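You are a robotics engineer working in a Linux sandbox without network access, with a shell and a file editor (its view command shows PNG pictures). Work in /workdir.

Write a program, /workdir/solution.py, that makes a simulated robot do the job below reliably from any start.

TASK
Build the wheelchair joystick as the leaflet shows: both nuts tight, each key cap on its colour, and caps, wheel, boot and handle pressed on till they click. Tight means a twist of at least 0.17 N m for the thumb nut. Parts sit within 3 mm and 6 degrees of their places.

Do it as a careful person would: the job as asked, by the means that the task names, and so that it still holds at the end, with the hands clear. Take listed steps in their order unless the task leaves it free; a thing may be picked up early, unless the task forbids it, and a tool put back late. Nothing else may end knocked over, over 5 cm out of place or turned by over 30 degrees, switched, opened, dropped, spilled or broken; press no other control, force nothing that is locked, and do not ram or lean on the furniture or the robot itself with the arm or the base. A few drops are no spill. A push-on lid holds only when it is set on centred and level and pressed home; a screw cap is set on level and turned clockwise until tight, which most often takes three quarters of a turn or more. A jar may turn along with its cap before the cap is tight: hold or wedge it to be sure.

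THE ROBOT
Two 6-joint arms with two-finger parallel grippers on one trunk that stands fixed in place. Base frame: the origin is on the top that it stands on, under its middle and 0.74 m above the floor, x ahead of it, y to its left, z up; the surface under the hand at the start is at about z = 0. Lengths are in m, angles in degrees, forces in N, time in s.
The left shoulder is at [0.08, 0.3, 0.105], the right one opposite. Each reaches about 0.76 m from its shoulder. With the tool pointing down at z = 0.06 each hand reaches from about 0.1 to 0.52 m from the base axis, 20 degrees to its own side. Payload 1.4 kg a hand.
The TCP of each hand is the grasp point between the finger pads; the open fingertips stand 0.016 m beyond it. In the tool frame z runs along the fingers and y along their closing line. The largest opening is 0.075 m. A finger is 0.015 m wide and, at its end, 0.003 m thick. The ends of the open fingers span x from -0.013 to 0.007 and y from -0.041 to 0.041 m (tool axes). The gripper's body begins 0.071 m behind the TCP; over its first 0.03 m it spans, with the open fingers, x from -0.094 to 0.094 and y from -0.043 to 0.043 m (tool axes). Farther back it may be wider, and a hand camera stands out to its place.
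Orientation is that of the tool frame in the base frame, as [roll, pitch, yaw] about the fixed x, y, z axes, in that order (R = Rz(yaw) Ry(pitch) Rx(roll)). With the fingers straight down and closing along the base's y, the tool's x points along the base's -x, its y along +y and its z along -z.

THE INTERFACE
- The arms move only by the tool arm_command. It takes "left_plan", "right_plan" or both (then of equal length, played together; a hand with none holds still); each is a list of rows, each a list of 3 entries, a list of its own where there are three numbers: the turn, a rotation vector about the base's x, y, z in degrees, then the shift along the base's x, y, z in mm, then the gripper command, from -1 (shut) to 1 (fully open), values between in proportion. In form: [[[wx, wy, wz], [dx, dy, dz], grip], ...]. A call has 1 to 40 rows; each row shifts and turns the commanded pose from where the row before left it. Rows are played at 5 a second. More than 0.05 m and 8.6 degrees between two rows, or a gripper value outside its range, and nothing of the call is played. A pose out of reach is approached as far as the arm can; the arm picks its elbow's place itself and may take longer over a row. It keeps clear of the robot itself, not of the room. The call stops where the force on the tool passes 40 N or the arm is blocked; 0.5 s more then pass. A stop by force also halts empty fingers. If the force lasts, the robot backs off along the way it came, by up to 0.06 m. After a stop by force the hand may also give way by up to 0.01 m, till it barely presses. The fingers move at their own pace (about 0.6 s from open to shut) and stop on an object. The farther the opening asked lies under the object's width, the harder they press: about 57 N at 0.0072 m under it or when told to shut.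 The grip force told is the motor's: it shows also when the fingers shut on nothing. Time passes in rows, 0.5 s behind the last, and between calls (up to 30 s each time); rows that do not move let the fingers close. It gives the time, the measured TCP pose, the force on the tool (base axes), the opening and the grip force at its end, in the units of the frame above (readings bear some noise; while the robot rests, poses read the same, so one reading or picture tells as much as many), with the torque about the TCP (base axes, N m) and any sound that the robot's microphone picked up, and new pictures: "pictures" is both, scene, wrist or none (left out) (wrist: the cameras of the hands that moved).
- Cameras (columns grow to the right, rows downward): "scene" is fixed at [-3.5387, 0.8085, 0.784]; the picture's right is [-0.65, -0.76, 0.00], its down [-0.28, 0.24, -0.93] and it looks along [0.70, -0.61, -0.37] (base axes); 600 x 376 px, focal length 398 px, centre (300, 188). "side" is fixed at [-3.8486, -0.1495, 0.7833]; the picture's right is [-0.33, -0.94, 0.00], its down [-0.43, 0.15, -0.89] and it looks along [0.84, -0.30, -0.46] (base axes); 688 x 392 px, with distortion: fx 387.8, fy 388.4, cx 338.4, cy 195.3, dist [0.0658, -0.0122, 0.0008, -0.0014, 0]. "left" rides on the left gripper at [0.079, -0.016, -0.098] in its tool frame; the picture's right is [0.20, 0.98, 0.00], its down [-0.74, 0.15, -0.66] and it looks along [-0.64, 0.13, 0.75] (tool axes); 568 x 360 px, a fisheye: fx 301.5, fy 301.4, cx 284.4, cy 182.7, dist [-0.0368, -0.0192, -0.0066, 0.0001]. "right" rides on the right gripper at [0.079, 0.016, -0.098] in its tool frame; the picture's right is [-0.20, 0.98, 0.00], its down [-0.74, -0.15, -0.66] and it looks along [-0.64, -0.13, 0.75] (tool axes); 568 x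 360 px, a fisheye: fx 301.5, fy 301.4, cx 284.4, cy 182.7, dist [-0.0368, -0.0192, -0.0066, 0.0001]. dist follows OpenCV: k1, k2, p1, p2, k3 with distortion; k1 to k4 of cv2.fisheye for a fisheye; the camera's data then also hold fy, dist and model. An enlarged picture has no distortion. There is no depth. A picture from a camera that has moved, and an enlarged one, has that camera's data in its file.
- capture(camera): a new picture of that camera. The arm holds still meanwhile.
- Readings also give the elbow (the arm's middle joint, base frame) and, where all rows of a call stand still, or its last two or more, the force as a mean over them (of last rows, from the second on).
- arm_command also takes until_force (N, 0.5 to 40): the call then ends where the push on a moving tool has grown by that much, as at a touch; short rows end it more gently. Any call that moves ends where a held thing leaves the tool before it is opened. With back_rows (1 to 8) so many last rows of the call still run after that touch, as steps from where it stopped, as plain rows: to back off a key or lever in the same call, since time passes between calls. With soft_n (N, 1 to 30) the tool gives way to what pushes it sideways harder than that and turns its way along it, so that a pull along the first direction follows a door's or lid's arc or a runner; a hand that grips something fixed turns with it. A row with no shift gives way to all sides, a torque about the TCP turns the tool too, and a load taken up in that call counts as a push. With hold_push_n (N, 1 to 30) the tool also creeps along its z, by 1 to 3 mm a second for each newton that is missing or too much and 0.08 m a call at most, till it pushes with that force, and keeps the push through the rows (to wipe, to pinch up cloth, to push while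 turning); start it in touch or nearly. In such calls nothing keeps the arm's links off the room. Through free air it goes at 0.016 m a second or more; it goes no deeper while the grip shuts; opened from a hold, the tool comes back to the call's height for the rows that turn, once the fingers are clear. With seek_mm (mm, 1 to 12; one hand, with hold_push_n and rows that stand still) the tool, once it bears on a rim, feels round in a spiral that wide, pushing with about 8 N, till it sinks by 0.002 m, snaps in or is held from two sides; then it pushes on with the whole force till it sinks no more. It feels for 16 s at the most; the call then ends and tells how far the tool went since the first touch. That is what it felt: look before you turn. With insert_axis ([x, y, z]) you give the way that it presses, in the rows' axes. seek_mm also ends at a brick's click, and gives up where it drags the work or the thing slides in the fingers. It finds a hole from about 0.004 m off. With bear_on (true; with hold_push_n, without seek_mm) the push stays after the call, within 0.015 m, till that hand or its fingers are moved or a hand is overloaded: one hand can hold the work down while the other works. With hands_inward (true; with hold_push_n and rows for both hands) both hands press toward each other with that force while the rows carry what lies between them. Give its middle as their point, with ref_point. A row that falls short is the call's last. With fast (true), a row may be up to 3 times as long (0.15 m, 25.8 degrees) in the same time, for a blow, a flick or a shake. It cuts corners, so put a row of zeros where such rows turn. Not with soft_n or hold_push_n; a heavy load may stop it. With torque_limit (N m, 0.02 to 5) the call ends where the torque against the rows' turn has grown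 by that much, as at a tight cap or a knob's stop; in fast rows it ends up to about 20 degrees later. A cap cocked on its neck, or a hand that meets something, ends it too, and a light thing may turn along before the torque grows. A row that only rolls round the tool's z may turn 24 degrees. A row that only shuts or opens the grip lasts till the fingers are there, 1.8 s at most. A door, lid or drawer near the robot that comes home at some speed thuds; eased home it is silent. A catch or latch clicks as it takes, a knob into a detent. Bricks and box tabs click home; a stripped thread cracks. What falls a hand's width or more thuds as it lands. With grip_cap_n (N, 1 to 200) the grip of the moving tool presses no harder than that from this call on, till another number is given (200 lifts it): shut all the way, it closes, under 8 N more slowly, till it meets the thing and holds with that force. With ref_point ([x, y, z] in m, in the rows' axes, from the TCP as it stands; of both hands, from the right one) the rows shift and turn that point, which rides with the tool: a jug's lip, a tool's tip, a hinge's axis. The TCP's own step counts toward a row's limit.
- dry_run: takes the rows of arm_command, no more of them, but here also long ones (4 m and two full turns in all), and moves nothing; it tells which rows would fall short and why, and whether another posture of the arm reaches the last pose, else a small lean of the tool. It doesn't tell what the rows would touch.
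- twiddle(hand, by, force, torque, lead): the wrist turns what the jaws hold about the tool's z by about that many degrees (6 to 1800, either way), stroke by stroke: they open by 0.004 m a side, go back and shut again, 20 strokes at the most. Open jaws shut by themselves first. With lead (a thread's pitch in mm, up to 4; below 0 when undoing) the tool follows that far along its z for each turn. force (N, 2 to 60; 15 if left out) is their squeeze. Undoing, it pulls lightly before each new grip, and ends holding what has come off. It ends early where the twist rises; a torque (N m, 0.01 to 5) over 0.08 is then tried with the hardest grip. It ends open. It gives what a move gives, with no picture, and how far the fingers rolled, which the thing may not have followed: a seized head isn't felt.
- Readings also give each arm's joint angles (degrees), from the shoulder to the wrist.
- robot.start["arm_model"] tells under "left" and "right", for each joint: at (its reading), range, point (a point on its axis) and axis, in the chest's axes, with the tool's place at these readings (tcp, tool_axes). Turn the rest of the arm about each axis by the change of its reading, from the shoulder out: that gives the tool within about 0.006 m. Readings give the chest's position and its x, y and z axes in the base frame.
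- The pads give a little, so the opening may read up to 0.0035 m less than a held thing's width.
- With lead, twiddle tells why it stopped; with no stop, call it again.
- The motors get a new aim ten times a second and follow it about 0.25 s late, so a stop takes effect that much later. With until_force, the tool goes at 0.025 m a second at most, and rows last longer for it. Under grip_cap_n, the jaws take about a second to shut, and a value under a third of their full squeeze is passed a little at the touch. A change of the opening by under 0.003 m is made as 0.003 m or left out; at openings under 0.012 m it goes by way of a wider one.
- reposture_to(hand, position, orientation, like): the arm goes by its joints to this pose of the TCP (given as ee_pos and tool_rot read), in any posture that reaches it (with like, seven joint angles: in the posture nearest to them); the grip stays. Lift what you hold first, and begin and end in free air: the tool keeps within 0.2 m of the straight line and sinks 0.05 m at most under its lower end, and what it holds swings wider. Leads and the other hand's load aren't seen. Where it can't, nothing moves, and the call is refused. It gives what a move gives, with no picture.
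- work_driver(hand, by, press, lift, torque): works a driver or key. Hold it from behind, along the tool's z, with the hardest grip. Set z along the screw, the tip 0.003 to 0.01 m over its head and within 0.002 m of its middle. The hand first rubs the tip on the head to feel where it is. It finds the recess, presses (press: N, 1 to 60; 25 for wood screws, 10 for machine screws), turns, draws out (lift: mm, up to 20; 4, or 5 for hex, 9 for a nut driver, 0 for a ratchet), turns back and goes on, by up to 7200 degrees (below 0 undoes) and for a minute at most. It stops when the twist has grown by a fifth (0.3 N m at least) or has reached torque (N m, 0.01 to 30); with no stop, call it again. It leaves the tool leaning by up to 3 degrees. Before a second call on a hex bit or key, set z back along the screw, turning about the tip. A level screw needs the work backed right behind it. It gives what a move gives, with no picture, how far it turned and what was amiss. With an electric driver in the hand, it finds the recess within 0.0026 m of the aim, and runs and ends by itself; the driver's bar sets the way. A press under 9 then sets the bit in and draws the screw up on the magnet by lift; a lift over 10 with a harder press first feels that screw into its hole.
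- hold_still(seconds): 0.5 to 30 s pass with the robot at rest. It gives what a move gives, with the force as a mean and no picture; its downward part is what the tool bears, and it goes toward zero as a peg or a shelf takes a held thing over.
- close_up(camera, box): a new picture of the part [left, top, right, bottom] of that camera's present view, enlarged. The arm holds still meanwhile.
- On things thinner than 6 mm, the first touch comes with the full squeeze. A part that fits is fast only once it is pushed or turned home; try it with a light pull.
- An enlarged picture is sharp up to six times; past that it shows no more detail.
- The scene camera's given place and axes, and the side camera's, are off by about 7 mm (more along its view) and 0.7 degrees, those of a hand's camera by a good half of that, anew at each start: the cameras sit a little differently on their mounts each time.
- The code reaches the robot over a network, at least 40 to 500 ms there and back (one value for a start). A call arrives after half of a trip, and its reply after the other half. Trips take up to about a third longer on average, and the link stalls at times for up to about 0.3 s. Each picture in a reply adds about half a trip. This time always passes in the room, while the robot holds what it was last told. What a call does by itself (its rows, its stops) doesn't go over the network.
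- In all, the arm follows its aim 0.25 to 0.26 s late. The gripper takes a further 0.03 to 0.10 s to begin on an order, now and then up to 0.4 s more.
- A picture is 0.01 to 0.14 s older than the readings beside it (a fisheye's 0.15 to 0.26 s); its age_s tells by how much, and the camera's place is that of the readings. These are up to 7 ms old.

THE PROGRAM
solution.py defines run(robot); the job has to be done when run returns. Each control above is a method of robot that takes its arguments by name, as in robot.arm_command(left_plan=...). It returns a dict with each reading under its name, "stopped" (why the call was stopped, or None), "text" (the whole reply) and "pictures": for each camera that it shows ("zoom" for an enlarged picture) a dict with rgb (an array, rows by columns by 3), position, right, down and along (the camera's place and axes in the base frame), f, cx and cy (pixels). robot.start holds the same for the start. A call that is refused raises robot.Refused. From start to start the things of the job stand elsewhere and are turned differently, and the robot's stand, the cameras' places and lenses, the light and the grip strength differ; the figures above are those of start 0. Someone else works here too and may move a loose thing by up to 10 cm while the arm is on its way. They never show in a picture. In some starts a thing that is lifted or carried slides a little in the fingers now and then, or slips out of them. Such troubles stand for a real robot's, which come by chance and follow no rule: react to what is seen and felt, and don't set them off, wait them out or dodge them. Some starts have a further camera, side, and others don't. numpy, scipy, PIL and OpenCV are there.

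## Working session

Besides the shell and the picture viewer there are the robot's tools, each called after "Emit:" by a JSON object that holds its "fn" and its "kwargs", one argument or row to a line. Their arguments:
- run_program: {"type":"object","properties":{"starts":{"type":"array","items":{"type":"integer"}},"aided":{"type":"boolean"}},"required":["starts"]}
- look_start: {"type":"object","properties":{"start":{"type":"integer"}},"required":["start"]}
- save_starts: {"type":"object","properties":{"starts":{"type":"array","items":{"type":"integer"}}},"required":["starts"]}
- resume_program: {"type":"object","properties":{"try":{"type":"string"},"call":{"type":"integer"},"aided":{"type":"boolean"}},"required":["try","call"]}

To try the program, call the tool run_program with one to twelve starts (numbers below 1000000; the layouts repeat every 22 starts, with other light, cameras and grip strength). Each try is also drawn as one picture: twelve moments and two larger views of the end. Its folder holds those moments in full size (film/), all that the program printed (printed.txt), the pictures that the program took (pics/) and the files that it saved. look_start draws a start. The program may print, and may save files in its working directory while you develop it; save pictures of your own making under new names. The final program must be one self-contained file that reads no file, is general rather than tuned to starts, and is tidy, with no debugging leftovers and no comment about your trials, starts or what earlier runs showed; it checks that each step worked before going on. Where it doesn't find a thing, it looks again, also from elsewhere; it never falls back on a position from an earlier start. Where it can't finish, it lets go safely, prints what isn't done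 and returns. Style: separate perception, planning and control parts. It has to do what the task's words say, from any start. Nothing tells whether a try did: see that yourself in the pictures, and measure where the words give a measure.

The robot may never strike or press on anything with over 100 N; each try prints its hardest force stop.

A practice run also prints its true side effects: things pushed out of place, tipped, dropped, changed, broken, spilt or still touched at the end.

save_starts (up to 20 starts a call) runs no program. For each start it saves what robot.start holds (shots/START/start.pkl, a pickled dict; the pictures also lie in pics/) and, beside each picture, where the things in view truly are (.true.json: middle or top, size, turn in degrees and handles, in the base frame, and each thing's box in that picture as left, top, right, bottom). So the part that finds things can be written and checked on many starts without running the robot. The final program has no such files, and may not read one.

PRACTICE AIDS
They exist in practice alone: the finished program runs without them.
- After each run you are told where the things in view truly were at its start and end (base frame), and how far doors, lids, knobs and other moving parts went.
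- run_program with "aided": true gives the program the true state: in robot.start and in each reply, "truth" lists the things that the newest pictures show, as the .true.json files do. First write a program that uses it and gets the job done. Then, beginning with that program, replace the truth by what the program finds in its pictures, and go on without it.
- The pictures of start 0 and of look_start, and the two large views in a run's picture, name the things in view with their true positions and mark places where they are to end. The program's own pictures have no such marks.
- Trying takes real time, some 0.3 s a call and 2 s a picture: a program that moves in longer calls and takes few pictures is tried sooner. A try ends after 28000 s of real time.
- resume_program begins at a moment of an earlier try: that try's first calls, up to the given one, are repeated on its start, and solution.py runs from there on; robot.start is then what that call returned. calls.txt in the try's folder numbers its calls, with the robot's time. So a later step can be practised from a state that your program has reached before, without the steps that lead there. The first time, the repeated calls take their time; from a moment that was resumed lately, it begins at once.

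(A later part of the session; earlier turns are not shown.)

```bash
cd /workdir; wc -l src/*.py; cat src/h_handling.py
```

```text
   175 src/a_geometry.py
   113 src/b_arm_model.py
   201 src/b_models.py
   214 src/c_pictures.py
   180 src/d_calibration.py
   265 src/e_finding.py
   117 src/e_world.py
   196 src/f_planning.py
   152 src/f_planning2.py
   180 src/g_control.py
   294 src/h_handling.py
   263 src/i_job.py
  2350 total
# ======================================================================================================================
# Control: looking round, taking things and setting them down
# ======================================================================================================================

VIEWS = [(0.29, 0.135, 8, 0, 80), (0.16, 0.22, 25, 15, 0), (0.17, 0.14, 5, 0, 35),
         (0.28, 0.135, 8, 0, -80), (0.16, 0.22, 25, -15, 0), (0.17, 0.14, 5, 0, -35)]
FAR_VIEWS = [(0.42, 0.115, 15, 0, 40), (0.37, 0.115, 0, 0, -80), (0.46, 0.12, 28, 0, 85), (0.42, 0.115, 15, 0, -95)]
FAR_BEARINGS = np.linspace(10, 80, 8)
INNER_BEARINGS = np.linspace(0, 100, 11)
OUTER_BEARINGS = {"right": np.linspace(-15, -90, 6), "left": (-15, -30, -45)}
MARGIN = 15 * MM


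class Hands:
    """Both arms at work on the table."""

    def __init__(self, robot):
        self.right, self.left = self.arms = Arm(robot, "right"), Arm(robot, "left")
        self.world = World(self.arms)

    def travel(self, arm, goal, margin=MARGIN):
        path = next((path for path in routes(self.world, arm, goal, margin) if arm.can_follow(path)), None)
        if path is None:
            raise Setback("there is no free way for the hand")
        if arm.follow(path, 0.6 if arm.held else 1.0):
            reached = np.abs(np.array(path) - arm.angles).max(1).argmin()
            arm.follow(path[reached::-1][:5], 0.5)
            raise Setback("the hand was stopped on its way")

    def free_stances(self, arm, stances, margin):
        for goal in stances:
            angles = reach(arm, goal)
            if angles is not None and clearance(self.world, arm, angles, arm.outline_points()) >= margin:
                yield goal

    def park(self, arm):
        if not arm.parked:
            stances = [stance(arm, bearing, 0.15, 0.16, 10) for bearing in (-25, -15, -5, 5, 15)]
            self.travel(arm, next(self.free_stances(arm, stances, MARGIN), stances[-1]))
            arm.parked = True

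    def make_way_for(self, arm):
        self.park(self.left if arm is self.right else self.right)

    def look_round(self, arm, bearings, views=VIEWS, margin=MARGIN):
        """Pictures from many postures along a ring round the arm's base."""
        pictures = []
        for bearing, (radius, *rest) in zip(bearings, itertools.cycle(views)):
            stances = [stance(arm, bearing, radius - shorter, *rest) for shorter in (0, 0.04, 0.08, 0.14)]
            for goal in itertools.islice(self.free_stances(arm, stances, margin), 1):
                with contextlib.suppress(Setback):
                    self.travel(arm, goal, margin)
                    pictures.append(arm.snap())
        return pictures

    def calibrate_arms(self):
        """Each arm looks over the middle first, and swings outward only as far as it has seen the table go."""
        world, pictures = self.world, []
        self.right.slide(stance(self.right, 0, 0.25, 0.14, 5), 0.6)
        for arm, margin in ((self.right, MARGIN), (self.left, 40 * MM)):
            escape = way_out(world, arm, margin)
            if escape:
                arm.follow(escape, 0.5)
            own = self.look_round(arm, INNER_BEARINGS, VIEWS, margin)
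            learn_hand(arm.calibration, own)
            pictures += own
            world.leaflet = find_leaflet(calibrate(pictures))
            self.park(arm)
        world.learn_table(Chart(pictures, world.fixtures))
        for arm in self.arms:
            pictures += self.look_round(arm, OUTER_BEARINGS[arm.name])
            self.park(arm)
        return pictures

    def survey(self):
        """Calibrates both arms and finds the leaflet, the parts and the bare table."""
        world, pictures = self.world, self.calibrate_arms()
        world.leaflet = find_leaflet(calibrate(pictures))
        missing = self.find_parts(PARTS, pictures)
        self.refine(pictures)
        for arm in self.arms:
            pictures += self.look_round(arm, FAR_BEARINGS, FAR_VIEWS)
            self.park(arm)
        self.refine(pictures)
        missing = self.find_parts(missing, pictures)
        world.learn_table(Chart(pictures, world.fixtures))
        world.things += [Thing(kind, shift(0.3), lost=True) for kind in missing]
        log("found", [(thing.kind.name, thing.pose[:3, 3] / MM, thing.lost) for thing in world.things])  # DEBUG

    def find_parts(self, kinds, pictures):
        """Notes the parts that the pictures show. Gives the kinds that they do not."""
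        world, missing = self.world, []
        chart = Chart(pictures, world.fixtures)
        for kind in kinds:
            thing = find(chart, RESTING[kind], world.things)
            if thing:
                world.things.append(thing)
            else:
                missing.append(kind)
        return missing

    def refine(self, pictures):
        """Calibrates again with the parts as marks of known height, and fits the parts anew."""
        world, before = self.world, [picture.camera for picture in pictures]
        world.leaflet = find_leaflet(calibrate(pictures, anchors_of(world.things, pictures)))
        for thing in world.things:
            for view in best_views(pictures, thing.pose, thing.kind, 1):
                thing.pose = view.camera @ inverse(before[pictures.index(view)]) @ thing.pose
            rest_on_table(thing, pictures, world.bodies(thing))

    def look_near(self, arm, frame):
        """Pictures of the table round a place."""
        self.make_way_for(arm)
        arm.opening = arm.opening if arm.held else OPEN
        bearing = np.clip(-np.sign(arm.linkage.base[1]) * polar(arm, frame)[0], -80, 85)
        return self.look_round(arm, bearing + np.array([20, 5, 10, -20, -5, -10]))

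    def review(self, pictures):
        """Checks that the loose things in these pictures are still where they were."""
        for thing in self.world.loose:
            if len(best_views(pictures, thing.pose, thing.kind, 3)) == 3 and all(thing is not arm.held for arm in self.arms):
                fit = verify(pictures, thing.kind, thing.pose, self.world.bodies(thing))
                log("   review", thing.kind.name, step_between(thing.pose, fit.pose) / U, fit.support, fit.weakest)  # DEBUG
                thing.lost = not fit.good(0.35) or distance(fit.pose, thing.pose) > 4 * MM

    def views_for(self, thing):
        """More and more pictures: first round where a thing was, then all over the table with both cameras."""
        yield []
        nearer = min(self.arms, key=lambda arm: polar(arm, thing.pose)[1] - (0.1 if arm is self.right else 0))
        yield self.look_near(nearer, thing.pose)
        for arm in self.arms:
            self.make_way_for(arm)
            yield self.look_round(arm, [*INNER_BEARINGS, *OUTER_BEARINGS[arm.name]])
            yield self.look_round(arm, FAR_BEARINGS, FAR_VIEWS)

    def search(self, thing, pictures):
        """Looks for a lost thing, beginning with the given pictures."""
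        world, group = self.world, self.world.group(thing)
        kinds = [merged(group)] if len(group) > 1 else RESTING[thing.kind.upright]
        held = [arm.held for arm in self.arms]
        known = [other for other in world.built + world.loose if other not in group + held]
        for more in self.views_for(thing):
            pictures += more
            found = find(Chart(pictures, world.fixtures), kinds, known) if pictures else None
            if found:
                rest_on_table(found, pictures, [other.body for other in known])
                world.move(thing, found.pose)
                thing.kind, thing.lost = thing.kind if thing.built else found.kind, False
                log("FOUND", thing.kind.name, thing.pose[:3, 3] / MM, yaw_of(thing.pose))  # DEBUG
                return
        raise Setback(f"the {thing.kind.upright.name} is nowhere to be seen")

    def measure(self, arm, thing, picture=None):
        """Where a thing stands by the hand's camera. If it is not there, it is lost, with all that is built on it."""
        picture = picture or arm.snap(apply(thing.pose, thing.kind.box))
        first, (shape, own) = self.world.group(thing)[0], self.world.sight(thing)
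        fit = follow_up(picture, shape, shift(z=-first.pose[2, 3]) @ thing.pose, self.world.bodies(*own, arm.held))
        log("   look", thing.kind.name, step_between(thing.pose, fit.pose) / U, fit.support, fit.weakest, fit.length / MM, "z", fit.pose[2, 3] / MM); show(picture, shape.pieces, fit)  # DEBUG
        if not fit.good():
            first.lost = True
            raise Setback(f"the {thing.kind.name} is not where it was")
        return fit.pose

    def look_at(self, arm, thing, picture=None):
        self.world.move(thing, self.measure(arm, thing, picture))

    def check_hold(self, arm, picture=None, lifted=True):
        """Measures how the held part sits in the fingers."""
        picture, shape = picture or arm.snap(apply(arm.load, arm.held.kind.box)), self.world.sight(arm.held)[0]
        fit = refit_in_hand(picture, shape, arm.hold, self.world.bodies(*self.world.group(arm.held)), lifted)
        show(picture, shape.pieces, Fit(picture.tool @ fit.pose))  # DEBUG
        if fit.good(0.35):
            arm.hold = fit.pose
            picture.load = shape.pieces, arm.hold

    def close_on(self, thing, grasp):
        """Brings the open fingers, which are close by, round a thing and shuts them."""
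        arm = grasp.arm
        if arm.settle(levelled(thing.pose) @ grasp.tool, 1.0 * MM) > 3 * MM:
            raise Setback(f"something keeps the fingers from the {thing.kind.name}")
        planned = inverse(grasp.tool)
        hold = nudge(planned, step_between(planned, inverse(arm.tool) @ levelled(thing.pose)) * (0, 1, 0, 1, 0, 1))
        arm.shut(grasp.grip.force)
        if not 0.55 * grasp.grip.width < arm.width < grasp.grip.width + 3 * MM:
            arm.open(grasp.opening)
            raise Setback(f"the fingers did not close on the {thing.kind.name}")
        arm.held, arm.hold = thing, hold

    def approach(self, thing, grasp):
        """Takes the open hand to just over a thing."""
        self.make_way_for(grasp.arm)
        grasp.arm.opening = grasp.opening
        self.travel(grasp.arm, above(levelled(thing.pose) @ grasp.tool, grasp.rise))

    def descend(self, thing, grasp):
        for rise in (grasp.rise - 8 * MM, 7 * MM):
            grasp.arm.guide(above(levelled(thing.pose) @ grasp.tool, rise))

    def take(self, thing, grasp):
        log("TAKE", thing.kind.name, thing.pose[:3, 3] / MM, grasp.arm.name, grasp.yaw, grasp.lean, grasp.opening / MM)  # DEBUG
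        self.approach(thing, grasp)
        self.look_at(grasp.arm, thing)
        self.descend(thing, grasp)
        self.close_on(thing, grasp)
        self.check_hold(grasp.arm, lifted=False)
        grasp.arm.lift(28 * MM)

    def put(self, grasp, place):
        """Sets the held thing down on the table."""
        arm, thing = grasp.arm, grasp.arm.held
        log("PUT", thing.kind.name, place[:3, 3] / MM, yaw_of(place))  # DEBUG
        self.travel(arm, shift(z=25 * MM) @ place @ inverse(arm.hold))
        self.check_hold(arm)
        goal = place @ inverse(arm.hold)
        if not list(self.free_stances(arm, [shift(z=3 * MM) @ goal], -2 * MM)):
            raise Setback(f"the {thing.kind.name} has shifted too far to be set down here")
        arm.settle(shift(z=7 * MM) @ goal, 3 * MM, 4 * MM)
        arm.slide(shift(z=goal[2, 3] - arm.tool[2, 3] - 2.5 * MM) @ arm.aimed, 0.15)
        log("   down", (arm.tool[2, 3] - goal[2, 3]) / MM)  # DEBUG
        if arm.tool[2, 3] > goal[2, 3] + 5 * MM:
            raise Setback(f"something lies under the {thing.kind.name}")
        self.world.move(thing, flat_pose(*arm.load[:2, 3], yaw_of(arm.load)))
        arm.open(grasp.opening)
        arm.lift(grasp.rise)
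        self.look_at(arm, thing)

    def carry(self, thing, station):
        """Moves a thing to a station. Tells whether it could."""
        for grasp, setting, place in station.transfers(self.world, thing):
            if self.can_take(thing, grasp):
                self.take(thing, grasp)
                if station.kind is not thing.kind:
                    thing.kind, grasp.arm.hold = station.kind, grasp.arm.hold @ thing.kind.rest
                self.put(setting, place)
                return True
        return False

    def can_take(self, thing, grasp):
        """Asks the robot whether a grasp keeps clear of the robot itself."""
        self.make_way_for(grasp.arm)
        tool, arm = levelled(thing.pose) @ grasp.tool, grasp.arm
        path = [reach(arm, goal, 0.0) for goal in (raised(arm, above(tool, grasp.rise)), above(tool, grasp.rise), tool)]
        arm.opening = grasp.opening
        return all(angles is not None for angles in path) and arm.can_follow(
            list(np.linspace(arm.aim_angles, path[0], 20)) + path)

    def advance(self, thing, ways):
        """Makes one move toward the right hand's being able to take a thing in one of these ways."""
        moves = itertools.chain(((thing, station) for station in stations(self.world, thing, ways)),
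                                clearings(self.world, thing, ways))
        if not any(self.carry(*move) for move in moves):
            raise Setback(f"the {thing.kind.upright.name} cannot be brought within reach")

    def set_aside(self, arm):
        """Puts down whatever the hand holds, at a free place close by."""
        thing = arm.held
        thing.pose = thing.pose if thing.built else levelled(arm.load)
        grasp = Grasp(arm, thing.kind, thing.kind.grips[0], 0, 0)
        grasp.tool = inverse(arm.hold)
        place = Station(thing.kind, spots(self.world, arm, thing, thing.kind)).best_place(self.world, thing, grasp)[1]
        if place is None:
            raise Setback(f"there is no room for the {thing.kind.name}")
        self.put(grasp, place)

    def let_go(self, arm):
        """Lowers the held thing where the hand is, till it rests on something, and opens the fingers."""
        for _ in range(40):
            if arm.tool[2, 3] - arm.aimed[2, 3] > 5 * MM or arm.load[2, 3] < 1 * MM:
                break
            arm.slide(shift(z=-4 * MM) @ arm.aimed)
        arm.open(OPEN)
        arm.lift(0.06)

    def back_off(self):
        """Lifts the hands from where they were at work. A part that is in its seat stays there."""
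        for arm in (arm for arm in self.arms if not arm.parked):
            if arm.opening == 0 and (not arm.held or arm.held.built and arm.held.kind is not CASE):
                arm.open(arm.width + 10 * MM)
            arm.lift(0.06)

    def recover(self, look):
        """Finds what is lost and puts down what is held; after a setback it first looks where it happened."""
        pictures = []
        if look:
            self.back_off()
            arm = self.right if self.left.parked else self.left
            pictures = self.look_near(arm, arm.tool)
            self.review(pictures)
        for thing in (thing for thing in self.world.things if thing.lost):
            self.search(thing, pictures)
        for arm in (arm for arm in self.arms if arm.held):
            self.set_aside(arm)
```

```bash
cd /workdir; cat src/i_job.py
```

```text
# ======================================================================================================================
# The job
# ======================================================================================================================

TRIES, MOVES = 6, 8
PROBES = 1.2 * MM * np.array([(0, 0), (0, 1), (0, -1), (1, 0), (-1, 0), (1, 1), (-1, 1), (-1, -1), (1, -1),
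                              (0, -2), (0, 2), (2, 0), (-2, 0)])
PRESSES = (12, 20, 27, 33)
PITCH, SWING = 1 * MM, 100
RUNNING_PUSH, TIGHTENING_PUSH = 12, 17
SLANT = 0.15  # The push on a nut slants toward the middle of the case, which would tip under a push on its end.
SNUG_TWIST, LEAST_TWIST, FULL_TWIST = 0.15, 0.24, 0.30


class Job(Hands):
    """The steps of the leaflet. The right hand does them; the left one brings what lies on its side."""

    def __init__(self, robot):
        super().__init__(robot)
        self.seated = {}
        self.done = []  # DEBUG

    def persist(self, step):
        for attempt in range(TRIES):
            try:
                self.recover(look=attempt > 0)
                self.place_case()
                self.do(step)
                return
            except Setback as setback:
                print(f"Setback with the {step.kind.name}: {setback}.")
                log("SETBACK", setback)  # DEBUG
        raise Setback(f"the {step.kind.name} could not be fitted")

    def place_case(self):
        """Sees to it that the case stands where the right arm can do every step."""
        case = self.world.part(CASE)
        for _ in range(MOVES):
            if is_bench(self.world, case.pose):
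                return
            self.advance(case, seating_ways(CASE, 0))
        raise Setback("the case cannot be brought to a place to build at")

    def fetch(self, step):
        """Gets a step's part into the right hand, in a grasp with which it can be seated."""
        world, arm, kind, ways = self.world, self.right, step.kind, seating_ways(step.kind, step.yaw)
        for _ in range(MOVES):
            things = [thing for thing in world.loose if thing.kind.upright is kind]
            direct = [(cost, grasp, thing) for thing in things if thing.kind is kind
                      for cost, grasp in grasps_for(world, thing, [arm], ways)[:4] if not grasp.grip.astride]
            for _, grasp, thing in sorted(direct, key=lambda entry: entry[0]):
                if self.can_take(thing, grasp):
                    self.take(thing, grasp)
                    arm.hold = aligned(arm.hold, step)
                    return thing
            self.advance(min(things, key=lambda thing: polar(arm, thing.pose)[1]), ways)
        raise Setback(f"the {kind.name} cannot be brought within reach")

    def do(self, step):
        log("STEP", step.kind.name)  # DEBUG
        arm, thing = self.right, self.seated.get(step)
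        if thing is None or not thing.built:
            if step.kind.long:
                self.sight_host(step)
            thing = self.seated[step] = self.fetch(step)
            self.seat(step)
        else:
            self.return_to_seat(step)
        if step.fastening and not thing.fast:
            (self.screw if step.fastening == "screw" else self.press)(step)
            thing.fast = True
        if arm.held:
            arm.open(max(arm.width, step.kind.grips[0].width) + 10 * MM)
            arm.lift(step.kind.high[2] - step.kind.grips[0].tips[2] + 14 * MM)
        self.confirm(step)

    def come_beside(self, step, hold):
        """Takes the hand over a seat, and so far to one side that a held part does not hide it."""
        seat = levelled(self.world.part(step.host).pose @ step.seat)
        goals = [seat @ shift(0, side * step.aside, step.clear + 6 * MM) @ inverse(hold) for side in (-1, 1)]
        self.travel(self.right, next(self.free_stances(self.right, goals, MARGIN), goals[1]))

    def sight_host(self, step):
        """Measures the host before a part is fetched that hides it. The hand comes the same way, for its backlash."""
        arm, host, tool = self.right, self.world.part(step.host), step.kind.grips[0].tool(step.yaw)
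        self.make_way_for(arm)
        arm.opening = OPEN
        self.come_beside(step, inverse(tool) @ shift(z=-8 * MM))
        arm.slide(levelled(host.pose @ step.seat) @ shift(z=step.clear + 14 * MM) @ tool)
        self.look_at(arm, host, arm.snap())

    def seat(self, step):
        """Lines the held part up with its seat by sight, and lowers it there."""
        world, arm, host = self.world, self.right, self.world.part(step.host)
        seat = step.seat

        def over(height, x=0.0, y=0.0):
            return levelled(host.pose @ seat) @ shift(x, y, height) @ inverse(arm.hold)

        self.come_beside(step, arm.hold)
        self.check_hold(arm)
        seen = self.measure(arm, host, arm.snap())
        if not step.kind.long or distance(seen, host.pose) > 3 * MM or abs(yaw_of(inverse(seen) @ host.pose)) > 1:
            world.move(host, seen)
        if step.spigot:
            owner, pieces = step.spigot
            seat = inverse(host.pose) @ find_spigot(arm.snap(apply(host.pose @ seat, pieces[0].points)), pieces,
                                                    host.pose @ seat, world.bodies(world.part(owner), arm.held))
        arm.settle(over(step.clear + 5 * MM), 1.5 * MM, 2.5 * MM)
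        arm.settle(over(step.mouth + 4 * MM), 1.0 * MM, 2 * MM)
        picture = arm.snap()
        self.check_hold(arm, picture)
        if not step.kind.long:
            self.look_at(arm, host, picture)
        arm.sounds = ""
        for probe in PROBES @ about("z", step.yaw)[:2, :2].T:
            arm.settle(over(step.mouth + 3 * MM, *probe), 0.45 * MM, 2 * MM)
            if self.sink(step, (host.pose @ seat)[2, 3]):
                arm.held.pose, arm.held.built = levelled(host.pose @ seat) @ shift(z=step.rest), True
                return
            arm.slide(shift(z=over(step.mouth + 4 * MM)[2, 3] - arm.aimed[2, 3]) @ arm.aimed)
        arm.slide(shift(z=step.clear - step.mouth + 3 * MM) @ arm.aimed)
        raise Setback(f"the {step.kind.name} does not go into its seat")

    def sink(self, step, level):
        """Lowers the held part by stages. Where it sticks it is pushed lightly, and more firmly once it has entered.

        Tells whether it got to where it rests.
        """
        arm = self.right
        stages = np.linspace(step.mouth + 3 * MM, step.rest - 0.5 * MM, 2 + int((step.mouth - step.rest) / (7 * MM)))
        for height in level + stages[1:]:
            arm.slide(shift(z=height - arm.load[2, 3]) @ arm.aimed, 0.15)
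            log("   sunk to", (arm.load[2, 3] - level) / MM, "of", (height - level) / MM)  # DEBUG
            posture = arm.aim_angles
            for force in (4, 9):
                entered = arm.load[2, 3] < level + step.mouth - 3 * MM
                if (arm.load[2, 3] > height + 1.5 * MM and (entered or force == 4)
                        or force == 4 and height == level + stages[-1]):
                    arm.push(posture, force)
                    arm.push(posture, 0)
                    log("   felt", force, (arm.load[2, 3] - level) / MM)  # DEBUG
            if arm.load[2, 3] > height + 2.4 * MM and "snap" not in arm.sounds:
                return False
        return True

    def look_at_seated(self, step, spread):
        """Measures the host and the part in its seat. Tells how far the part is from where it belongs."""
        arm, host, thing = self.right, self.world.part(step.host), self.seated[step]
        picture = arm.snap()
        if not thing.kind.long:
            self.look_at(arm, host, picture)
        fit = refit(picture, thing.kind, thing.pose, self.world.bodies(thing), spread)
        log("   seated", thing.kind.name, step_between(host.pose @ step.seat, fit.pose) / U, fit.support, fit.weakest); show(picture, thing.kind.pieces, fit)  # DEBUG
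        if not fit.good(0.4):
            if not thing.fast:
                thing.lose(thing.pose)
            raise Setback(f"the {thing.kind.name} is not in its seat")
        return fit.pose

    def seat_grasp(self, step, yaw):
        grip = copy.copy(step.kind.grips[0])
        grip.force = FULL_GRIP
        return Grasp(self.right, step.kind, grip, yaw, 0, 11 * MM)

    def return_to_seat(self, step):
        """Goes back to a part that is in its seat, and grips it anew if it is not yet fast."""
        thing, grasp = self.seated[step], self.seat_grasp(step, step.yaw)
        self.approach(thing, grasp)
        if step.fastening and not thing.fast:
            thing.pose = self.look_at_seated(step, (0.2, 0.2, 0.01, 1, 1, 1))
            self.descend(thing, grasp)
            self.close_on(thing, grasp)

    def press(self, step):
        """Pushes the held part down, harder by stages, till it has clicked."""
        arm = self.right
        arm.shut()
        posture = arm.angles
        for force in PRESSES:
            if arm.push(posture, force) or "snap" in arm.sounds:
                break
        arm.push(posture, 0)
        if "snap" not in arm.sounds:
            raise Setback(f"the {step.kind.name} did not click")

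    def screw(self, step):
        """Runs the held nut down stroke by stroke till it is snug, then tightens it."""
        arm, nut, snug = self.right, self.seated[step], False
        slant = SLANT * unit((self.world.part(CASE).pose - nut.pose)[:3, 3] * (1, 1, 0))
        for _ in range(30):
            if snug and self.tighten(slant):
                return
            snug = not snug and self.stroke(step, slant)
            arm.open(self.seat_grasp(step, 0).opening)
            arm.follow(turning(arm, arm.aimed, nut.pose[:3, 3], self.hand_yaw(nut) - (30 if snug else SWING)))
            nut.pose = levelled(self.look_at_seated(step, (0.2, 0.2, 0.01, 1.5, 1.5, 0.1)))
            self.close_on(nut, self.seat_grasp(step, self.hand_yaw(nut) - 3))
        raise Setback("the nut does not get tight")

    def hand_yaw(self, thing):
        return yaw_of(inverse(thing.pose) @ self.right.tool @ DOWN)

    def stroke(self, step, slant):
        """Turns the nut as far as the wrist goes, pressing down to keep the case still. Tells whether it got snug."""
        arm, nut = self.right, self.seated[step]
        start = self.hand_yaw(nut)
        path = turning(arm, arm.tool, arm.load[:3, 3], start + SWING, PITCH * (start + SWING) / 360)
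        arm.push(path[0], RUNNING_PUSH, 1, slant)
        snug = arm.twist(path[1:], SNUG_TWIST)
        arm.ease(path)
        height = nut.pose[2, 3] - (self.world.part(step.host).pose @ step.seat)[2, 3]
        nut.pose = shift(z=-min(PITCH * (start - self.hand_yaw(nut)) / 360, height)) @ nut.pose
        log("   stroke", start, self.hand_yaw(nut), "height", height / MM, snug)  # DEBUG
        return bool(snug)

    def tighten(self, slant):
        """Turns the nut by small steps under a firm push while reading the twist. Tells whether it got tight."""
        arm, twists = self.right, [0.0, 0.0]
        path = turning(arm, arm.tool, arm.load[:3, 3], 50, step=4)
        for angles in path:
            stopped = arm.push(angles, TIGHTENING_PUSH, 3, slant)
            twists.append(float(arm.read("wrist_torque")[2]))
            if stopped or twists[-1] >= FULL_TWIST or LEAST_TWIST <= twists[-1] < twists[-3] + 0.015:
                break
        arm.ease(path)
        log("   twists", np.array(twists[2:]))  # DEBUG
        return min(twists[-2:]) >= LEAST_TWIST or twists[-1] >= FULL_TWIST

    def confirm(self, step):
        """Checks in a picture that the part sits in its place."""
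        host, thing = self.world.part(step.host), self.seated[step]
        thing.pose = host.pose @ step.seat @ pose(rotation=(inverse(host.pose) @ thing.pose)[:3, :3])
        found = self.look_at_seated(step, (0.5, 0.5, 2, 2, 2, 0.3 if step.fastening else 1.5))
        if np.linalg.norm(found[:3, 3] - thing.pose[:3, 3]) > 2.8 * MM:
            raise Setback(f"the {thing.kind.name} is not quite home")

    def leave(self):
        """Puts down anything that is still held and takes both hands clear."""
        for thing in self.world.things:
            thing.lost = False
        for action in (self.back_off, functools.partial(self.recover, look=False)):
            with contextlib.suppress(Setback):
                action()
        for arm in self.arms:
            with contextlib.suppress(Setback):
                if arm.held:
                    self.let_go(arm)
                self.park(arm)


def run(robot):
    job, left = Job(robot), list(STEPS)
    try:
        job.survey()
        while left:
            job.persist(left[0])
            left.pop(0)
    except (Setback, robot.Refused) as trouble:
        print(f"Stopped: {trouble}. Not done: {', '.join(step.kind.name for step in left)}.")
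    job.leave()
    if not left:
        print("The joystick is built.")
```

```bash
cd /workdir; cat src/f_planning.py src/f_planning2.py
```

```text
# ======================================================================================================================
# Planning: where a hand can be, and how it gets there
# ======================================================================================================================

TRAVEL_HEIGHT = 0.15
CARRY_HEIGHTS = (0.05, 0.08, 0.11)
LIMB_RADIUS = 0.045


def stance(arm, bearing, radius, height, lean=0.0, sway=0.0, roll=0.0):
    """A tool pose round an arm's base. The bearing counts toward the other arm, the roll away from it."""
    inward = -np.sign(arm.linkage.base[1])
    return (flat_pose(*arm.linkage.base[:2], bearing * inward, height) @ shift(radius) @ about("y", -lean)
            @ about("x", sway) @ DOWN @ about("z", roll * inward))


def reach(arm, tool, margin=2.0):
    """The motor angles for a tool pose, or None if a joint would come near its end or the elbow near straight."""
    angles = arm.calibration.motor_angles(tool)
    if angles is None or angles[2] < arm.linkage.crank + (7 + 3 * margin) * DEG:
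        return None
    low, high = arm.linkage.limits.T
    return angles if np.all((angles > low + margin * DEG) & (angles < high - margin * DEG)) else None


def straight(arm, start, end):
    """Motor angles along a straight line of the tool, or None if any of it is out of reach."""
    step = step_between(start, end)
    count = int(max(np.linalg.norm(step[3:]) / (12 * MM), np.linalg.norm(step[:3]) / (4 * DEG))) + 1
    path = [reach(arm, nudge(start, step * k / count), 0.0) for k in range(1, count + 1)]
    return None if any(angles is None for angles in path) else path


def least_gap(points, obstacles):
    middle = points.mean(0)
    size = np.linalg.norm(points - middle, axis=1).max()
    least = 0.05
    for pieces, frame in obstacles:
        local, centre = apply(inverse(frame), points), apply(inverse(frame), middle)
        for piece in pieces:
            if np.linalg.norm(centre - piece.centre) - piece.radius - size < least:
                near = local[np.linalg.norm(local - piece.centre, axis=1) < piece.radius + least]
                if len(near):
                    least = min(least, piece.gap(near).min())
    return least


def gaps(world, arm, angles, points, ignore=()):
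    """How far the arm, and these points that ride with its tool, are from the parts, the fixtures and the walls."""
    tool, joints, axes = arm.linkage.joints(angles + arm.calibration.error(angles))
    tool, joints = arm.calibration.foot @ tool, apply(arm.calibration.foot, joints)
    points = apply(tool, points)
    links = np.r_[np.linspace(joints[2], joints[3], 6),
                  [joints[4], joints[4] + 0.06 * axes[4], apply(tool, (-0.044, 0, -0.125))]]
    limbs = min(piece.gap(apply(inverse(frame), links)).min() for (piece,), frame in world.fixtures
                if piece is not world.pedestals[arm.name][0][0])
    return (least_gap(points, world.obstacles(arm, ignore)),
            min(least_gap(points, world.fixtures), limbs - LIMB_RADIUS),
            min(world.wall_gap(points), world.wall_gap(links[3:]) - LIMB_RADIUS))


def clearance(world, arm, angles, points, ignore=()):
    return min(gaps(world, arm, angles, points, ignore))


def raised(arm, tool, height=TRAVEL_HEIGHT):
    """The highest pose straight above the tool's that the arm reaches, up to a height."""
    best = tool
    for rise in np.arange(0.01, height - tool[2, 3] + 0.005, 0.01):
        if reach(arm, shift(z=rise) @ tool) is None:
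            break
        best = shift(z=rise) @ tool
    return best


def way_out(world, arm, margin):
    """Motor angles that take a hand which stands right by the leaflet along the sheet, away from its middle."""
    points = arm.outline_points()
    for (wedge,), frame in world.leaflet:
        side = np.sign(apply(inverse(frame), arm.aimed[:3, 3])[0] - wedge.centre[0])
        for length in np.arange(0, 0.25, 0.02):
            goal = pose(frame[:3, 0] * side * length) @ arm.aimed
            if least_gap(apply(goal, points), world.leaflet) > margin:
                return straight(arm, arm.aimed, goal) if length else None
    return None


def ways_over(arm, goal, height):
    """Paths of motor angles up to a height, across and down to a goal, each with the part that goes across."""
    top, over = raised(arm, arm.aimed, height), raised(arm, goal, height)
    up, down = straight(arm, arm.aimed, top) or [arm.aim_angles], straight(arm, over, goal)
    first, last = up[-1], reach(arm, over, 0.5)
    if down is None or last is None:
        return
    ways = [[first, last]]
    for swing, hub in itertools.product((0, 25, -25), ((0.22, 0.15, 5), (0.16, 0.21, 22))):
        folded = arm.linkage.angles(stance(arm, 0, *hub))[1:5]
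        ways.append([first, *(np.r_[end[0] + swing * DEG, folded, end[5]] for end in (first, last)), last])
    for way in ways if height == TRAVEL_HEIGHT else ways[:1]:
        across = [angles for a, b in zip(way, way[1:])
                  for angles in np.linspace(a, b, 2 + int(np.abs(b - a).max() / (4 * DEG)))]
        yield up + across + down, across


def routes(world, arm, goal, margin):
    """Paths of motor angles that take the tool to a goal, the better ones first. A load is carried low if it can be."""
    points, tight = arm.outline_points(), []
    low = CARRY_HEIGHTS if arm.held and not any(thing.lost for thing in world.things) else ()
    for height in (*low, TRAVEL_HEIGHT):
        for path, across in ways_over(arm, goal, height):
            room = np.array([(*gaps(world, arm, angles, points),
                              apply(arm.calibration.true_tool(angles), points)[:, 2].min() - 10 * MM)
                             for angles in across])
            if room.min() >= margin:
                yield path
            elif height == TRAVEL_HEIGHT and np.all(room.min(0) > np.minimum(1 * MM, room[0] - 2 * MM)):
                tight.append((np.minimum(room.min(1), margin).mean() + room.min(), path))
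    yield from (path for _, path in sorted(tight, key=lambda entry: -entry[0]))


def turning(arm, start, axis, degrees, drop=0.0, step=6.0):
    """Motor angles that turn the tool clockwise about an upright axis and sink it, as far as the arm reaches."""
    poses = (pose(axis - (0, 0, drop * share)) @ about("z", -degrees * share) @ pose(-axis) @ start
             for share in np.linspace(0, 1, 2 + int(abs(degrees) / step)))
    path = list(itertools.takewhile(lambda angles: angles is not None, (reach(arm, tool, 0.0) for tool in poses)))
    if len(path) < 2:
        raise Setback("a turn of the hand is out of reach")
    return path


HOVER = 16 * MM
UPRIGHT = [(yaw, 0) for yaw in ANY_YAW]
LEANING = [(yaw, lean) for lean in (12, 22, 32, 40, 47, -15, -28, -36, -42) for yaw in ANY_YAW]
RIGHTING = [(0, lean) for lean in (-33, -39, -27)]  # The camera then sees the part from its side.


class Grasp:
    """A way for an arm to take a thing: the tool's pose in the thing's frame, and the fingers' opening."""

    def __init__(self, arm, kind, grip, yaw, lean, spare=22 * MM):
        self.arm, self.grip, self.yaw, self.lean = arm, grip, yaw, lean
        self.tool = grip.tool(yaw, lean)
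        self.opening = min(grip.width + spare, OPEN)
        self.rise = HOVER + (0.0 if grip.astride else kind.high[2] - grip.tips[2])

    def righted(self, kind):
        """The same grasp of a lying part, in the frame of the part as it stands."""
        result = copy.copy(self)
        result.tool = inverse(kind.rest) @ self.tool
        return result


def above(tool, rise):
    """The pose from which the hand comes down to a tool pose; a leaning hand comes in part along its fingers."""
    way = unit((0, 0, 1) - tool[:3, 2])
    return pose(way * rise / way[2]) @ tool


def hand_room(world, grasp, tool, ignore):
    """The least clearance of a hand that comes down to a pose; negative if it cannot get there."""
    heights = (0, grasp.rise / 3, grasp.rise, grasp.rise + 8 * MM)
    stages = [reach(grasp.arm, above(tool, height)) for height in heights]
    if any(angles is None for angles in stages):
        return -1.0
    points = hand_points(grasp.opening)
    room = apply(tool, points[points[:, 2] < -20 * MM])[:, 2].min() - 2 * MM
    for angles in stages[:3]:
        if room > 0:
            room = min(room, clearance(world, grasp.arm, angles, points, ignore))
    return room


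def grasp_cost(world, thing, grasp, frame):
    """What speaks against taking a thing, or setting it down, in this way at a place; infinite if it cannot be done."""
    tool = frame @ grasp.tool
    room = hand_room(world, grasp, tool, world.group(thing))
    if room < 2.5 * MM:
        return np.inf
    angles = reach(grasp.arm, tool)
    stretch = max(1 - (angles[2] - grasp.arm.linkage.crank) / (35 * DEG), 0)
    return 3 * max(1 - room / (14 * MM), 0) ** 2 + abs(grasp.lean) / 25 + (angles[5] / (130 * DEG)) ** 2 + 2 * stretch


def grasps_for(world, thing, arms, ways):
    """The possible grasps of a thing where it stands, from (yaw, lean) pairs, each with its cost, the best first."""
    rated, kind = [], thing.kind
    for arm, (rank, grip), (yaw, lean) in itertools.product(arms, enumerate(kind.grips), ways):
        for spare, penalty in ((22 * MM, 0), (12 * MM, 0.7)) if yaw in grip.yaws else ():
            grasp = Grasp(arm, kind, grip, yaw, lean, spare)
            cost = grasp_cost(world, thing, grasp, thing.pose)
            rated.append((cost + penalty + 0.3 * rank + 1.5 * grip.astride, grasp))
            if cost < 1 + abs(lean) / 25:
                break
    return sorted((entry for entry in rated if entry[0] < np.inf), key=lambda entry: entry[0])


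BENCH_BEARINGS = range(-75, 40, 3)
ELBOW_ROOM = 0.16


def around(arm, bearing, radius, yaw=0.0):
    """A level pose on the table round an arm's base, turned by a yaw from pointing straight away from it."""
    return flat_pose(*arm.linkage.base[:2], bearing) @ flat_pose(radius, 0, yaw)


def polar(arm, frame):
    """A pose's bearing and radius round an arm's base, and its yaw from pointing straight away from it."""
    x, y = frame[:2, 3] - arm.linkage.base[:2]
    bearing = np.arctan2(y, x) / DEG
    return bearing, np.hypot(x, y), wrap(yaw_of(frame) - bearing)


def seating_ways(kind, yaw):
    """The ways to take a part from which it can be seated with the hand at a yaw in its frame."""
    return [way for way in UPRIGHT if not kind.period or (way[0] - yaw) % kind.period == 0]


def aligned(hold, step):
    """The hold of a part that repeats as it turns, renamed so that the hand has the step's yaw in the part's frame."""
    off = yaw_of(inverse(hold) @ DOWN) - step.yaw
    return hold @ about("z", off - (wrap(off, step.kind.period) if step.kind.period else 0))


def is_bench(world, frame):
    """Whether the right arm can do every step with the case at this place."""
    arm = world.arms[0]
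    _, radius, yaw = polar(arm, frame)
    if not 0.255 < radius < 0.325 or abs(yaw) > 27:
        return False
    works = [(x * MM, 0.064, roll) for x in STUDS for roll in (-80, -40, 0, 40, 80)] + [(0.03, 0.132, 0)]
    for x, height, roll in works:
        angles = reach(arm, levelled(frame) @ flat_pose(x, 0, roll, height - frame[2, 3]) @ DOWN, 1.0)
        if angles is None or clearance(world, arm, angles, hand_points(0.04), world.things) < 12 * MM:
            return False
    return True


def room_round(room_at, kind, frame):
    return room_at(apply(frame, kind.skin[::2])).min()


def benches(world):
    """Places at which to build, each with what speaks against it, the best first.

    A part by the arm's base is taken with the hand leaning outward, so the bench should not stand before it.
    """
    arm, room_at, rated = world.arms[0], world.free_space(world.built), []
    close = [bearing for bearing, radius, _ in (polar(arm, thing.pose) for thing in world.loose) if radius < 0.14]
    for bearing, radius, yaw in itertools.product(BENCH_BEARINGS, (0.265, 0.277, 0.29, 0.305), (0, -10, 10, -20, 20)):
        frame = around(arm, bearing, radius, yaw)
        room = room_round(room_at, CASE, frame)
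        if room > 16 * MM:
            cost = 6 * max(1 - room / (65 * MM), 0) ** 2 + (yaw / 25) ** 2 + max(bearing - 10, 0) / 40
            cost += sum(4 * max(1 - abs(other - bearing) / 45, 0) for other in close)
            rated.append((cost + abs(radius - 0.29) * 8, frame))
    return sorted(rated, key=lambda entry: entry[0])


def spots(world, arm, thing, kind):
    """Free places within an arm's easy reach, each with what speaks against it, the best first."""
    room_at, rated = world.free_space(world.group(thing)), []
    for bearing, radius in itertools.product(range(-100, 100, 4), np.arange(0.22, 0.41, 0.02)):
        place = around(arm, bearing, radius)
        if room_at(place[:3, 3]) < 25 * MM:
            continue
        for yaw in range(-180, 180, 20 if kind.long else 30):
            frame = place @ about("z", yaw)
            room = room_round(room_at, kind, frame)
            if room > (13 if kind.long else 16) * MM:
                cost = 4 * max(1 - room / (55 * MM), 0) ** 2 + ((radius - 0.3) / 0.09) ** 2
                cost += 0.7 * distance(frame, thing.pose) + ((yaw / 70) ** 2 if kind in (CASE, COVER, BOARD) else 0)
                rated.append((cost, frame))
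    return sorted(rated, key=lambda entry: entry[0])


class Station:
    """Where a thing may be put: the kind that it stands as there, rated places, and a test that a place must pass."""

    def __init__(self, kind, places, test=None):
        self.kind, self.places = kind, places
        self.passes = functools.lru_cache(maxsize=None)(lambda index: test is None or test(places[index][1]))

    def best_place(self, world, thing, grasp):
        """The best place at which the thing can be set down in a grasp, with its cost."""
        best, tried = (np.inf, None), 0
        for index, (cost, frame) in enumerate(self.places):
            if cost >= best[0] or tried > (25 if best[1] is not None else 150):
                break
            angles = reach(grasp.arm, frame @ grasp.tool, 5.0)
            if angles is not None and cost + (angles[5] / (130 * DEG)) ** 2 < best[0] and self.passes(index):
                tried += 1
                best = min(best, (cost + grasp_cost(world, thing, grasp, frame), frame), key=lambda entry: entry[0])
        return best

    def transfers(self, world, thing):
        """Ways to take the thing with either arm and set it down here: grasp, grasp as set down, and place."""
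        for ways in (UPRIGHT, LEANING) if self.kind is thing.kind else (RIGHTING,):
            options = []
            for arm in world.arms:
                for cost, grasp in grasps_for(world, thing, [arm], ways)[:12]:
                    if sum(option[1].arm is arm for option in options) < 3:
                        setting = grasp if self.kind is thing.kind else grasp.righted(thing.kind)
                        total, frame = self.best_place(world, thing, setting)
                        options += [(cost + total, grasp, setting, frame)] * (frame is not None)
            yield from (option[1:] for option in sorted(options, key=lambda option: option[0]))


def offers(world, thing, grasps, frame):
    """Whether one of these grasps would work well with the thing at a place."""
    return any(grasp_cost(world, thing, grasp, frame) < 2.0 for grasp in grasps)


def stations(world, thing, ways):
    """Where to move a thing so that the right hand can take it in one of these ways; the case goes on to a bench.

    Each station lies a stage farther from that goal than the one before; they end at the stage that it has reached.
    """
    right, kind = world.arms[0], thing.kind
    if kind is CASE:
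        yield Station(CASE, benches(world), functools.partial(is_bench, world))
    wanted = [(right, kind.upright, ways)] + [(right, kind, RIGHTING)] * (kind is not kind.upright)
    for stage, (arm, standing, how) in enumerate(wanted + [(arm, kind, UPRIGHT) for arm in world.arms]):
        grasps = [Grasp(arm, standing, standing.grips[0], yaw, lean) for yaw, lean in how
                  if yaw in standing.grips[0].yaws]
        test = functools.partial(offers, world, thing, grasps)
        if (stage or kind is CASE) and test(thing.pose):
            return
        yield Station(standing, spots(world, arm, thing, standing), test)


def clearings(world, thing, ways):
    """What keeps a thing from being moved on: parts, each with a station at which it is out of the way."""
    def far_from(places, *frames):
        return [entry for entry in places if all(distance(entry[1], frame) > ELBOW_ROOM for frame in frames)]

    empty, case = world.with_only(thing), world.part(CASE)
    plans = (plan for station in stations(empty, thing, ways) for plan in station.transfers(empty, thing))
    for grasp, setting, place in itertools.islice(plans, 3):
        for other in (other for other in world.loose if other is not thing):
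            pair = world.with_only(thing, other)
            if (grasp_cost(pair, thing, grasp, thing.pose) + grasp_cost(pair, thing, setting, place) == np.inf
                    or room_round(pair.free_space(world.group(thing)), thing.kind, place) < 18 * MM):
                for arm in world.arms:
                    yield other, Station(other.kind, far_from(spots(world, arm, other, other.kind), thing.pose, place))
    if thing is not case and distance(case.pose, thing.pose) < 2 * ELBOW_ROOM:
        yield case, Station(CASE, far_from(benches(world), case.pose, thing.pose), functools.partial(is_bench, world))
```

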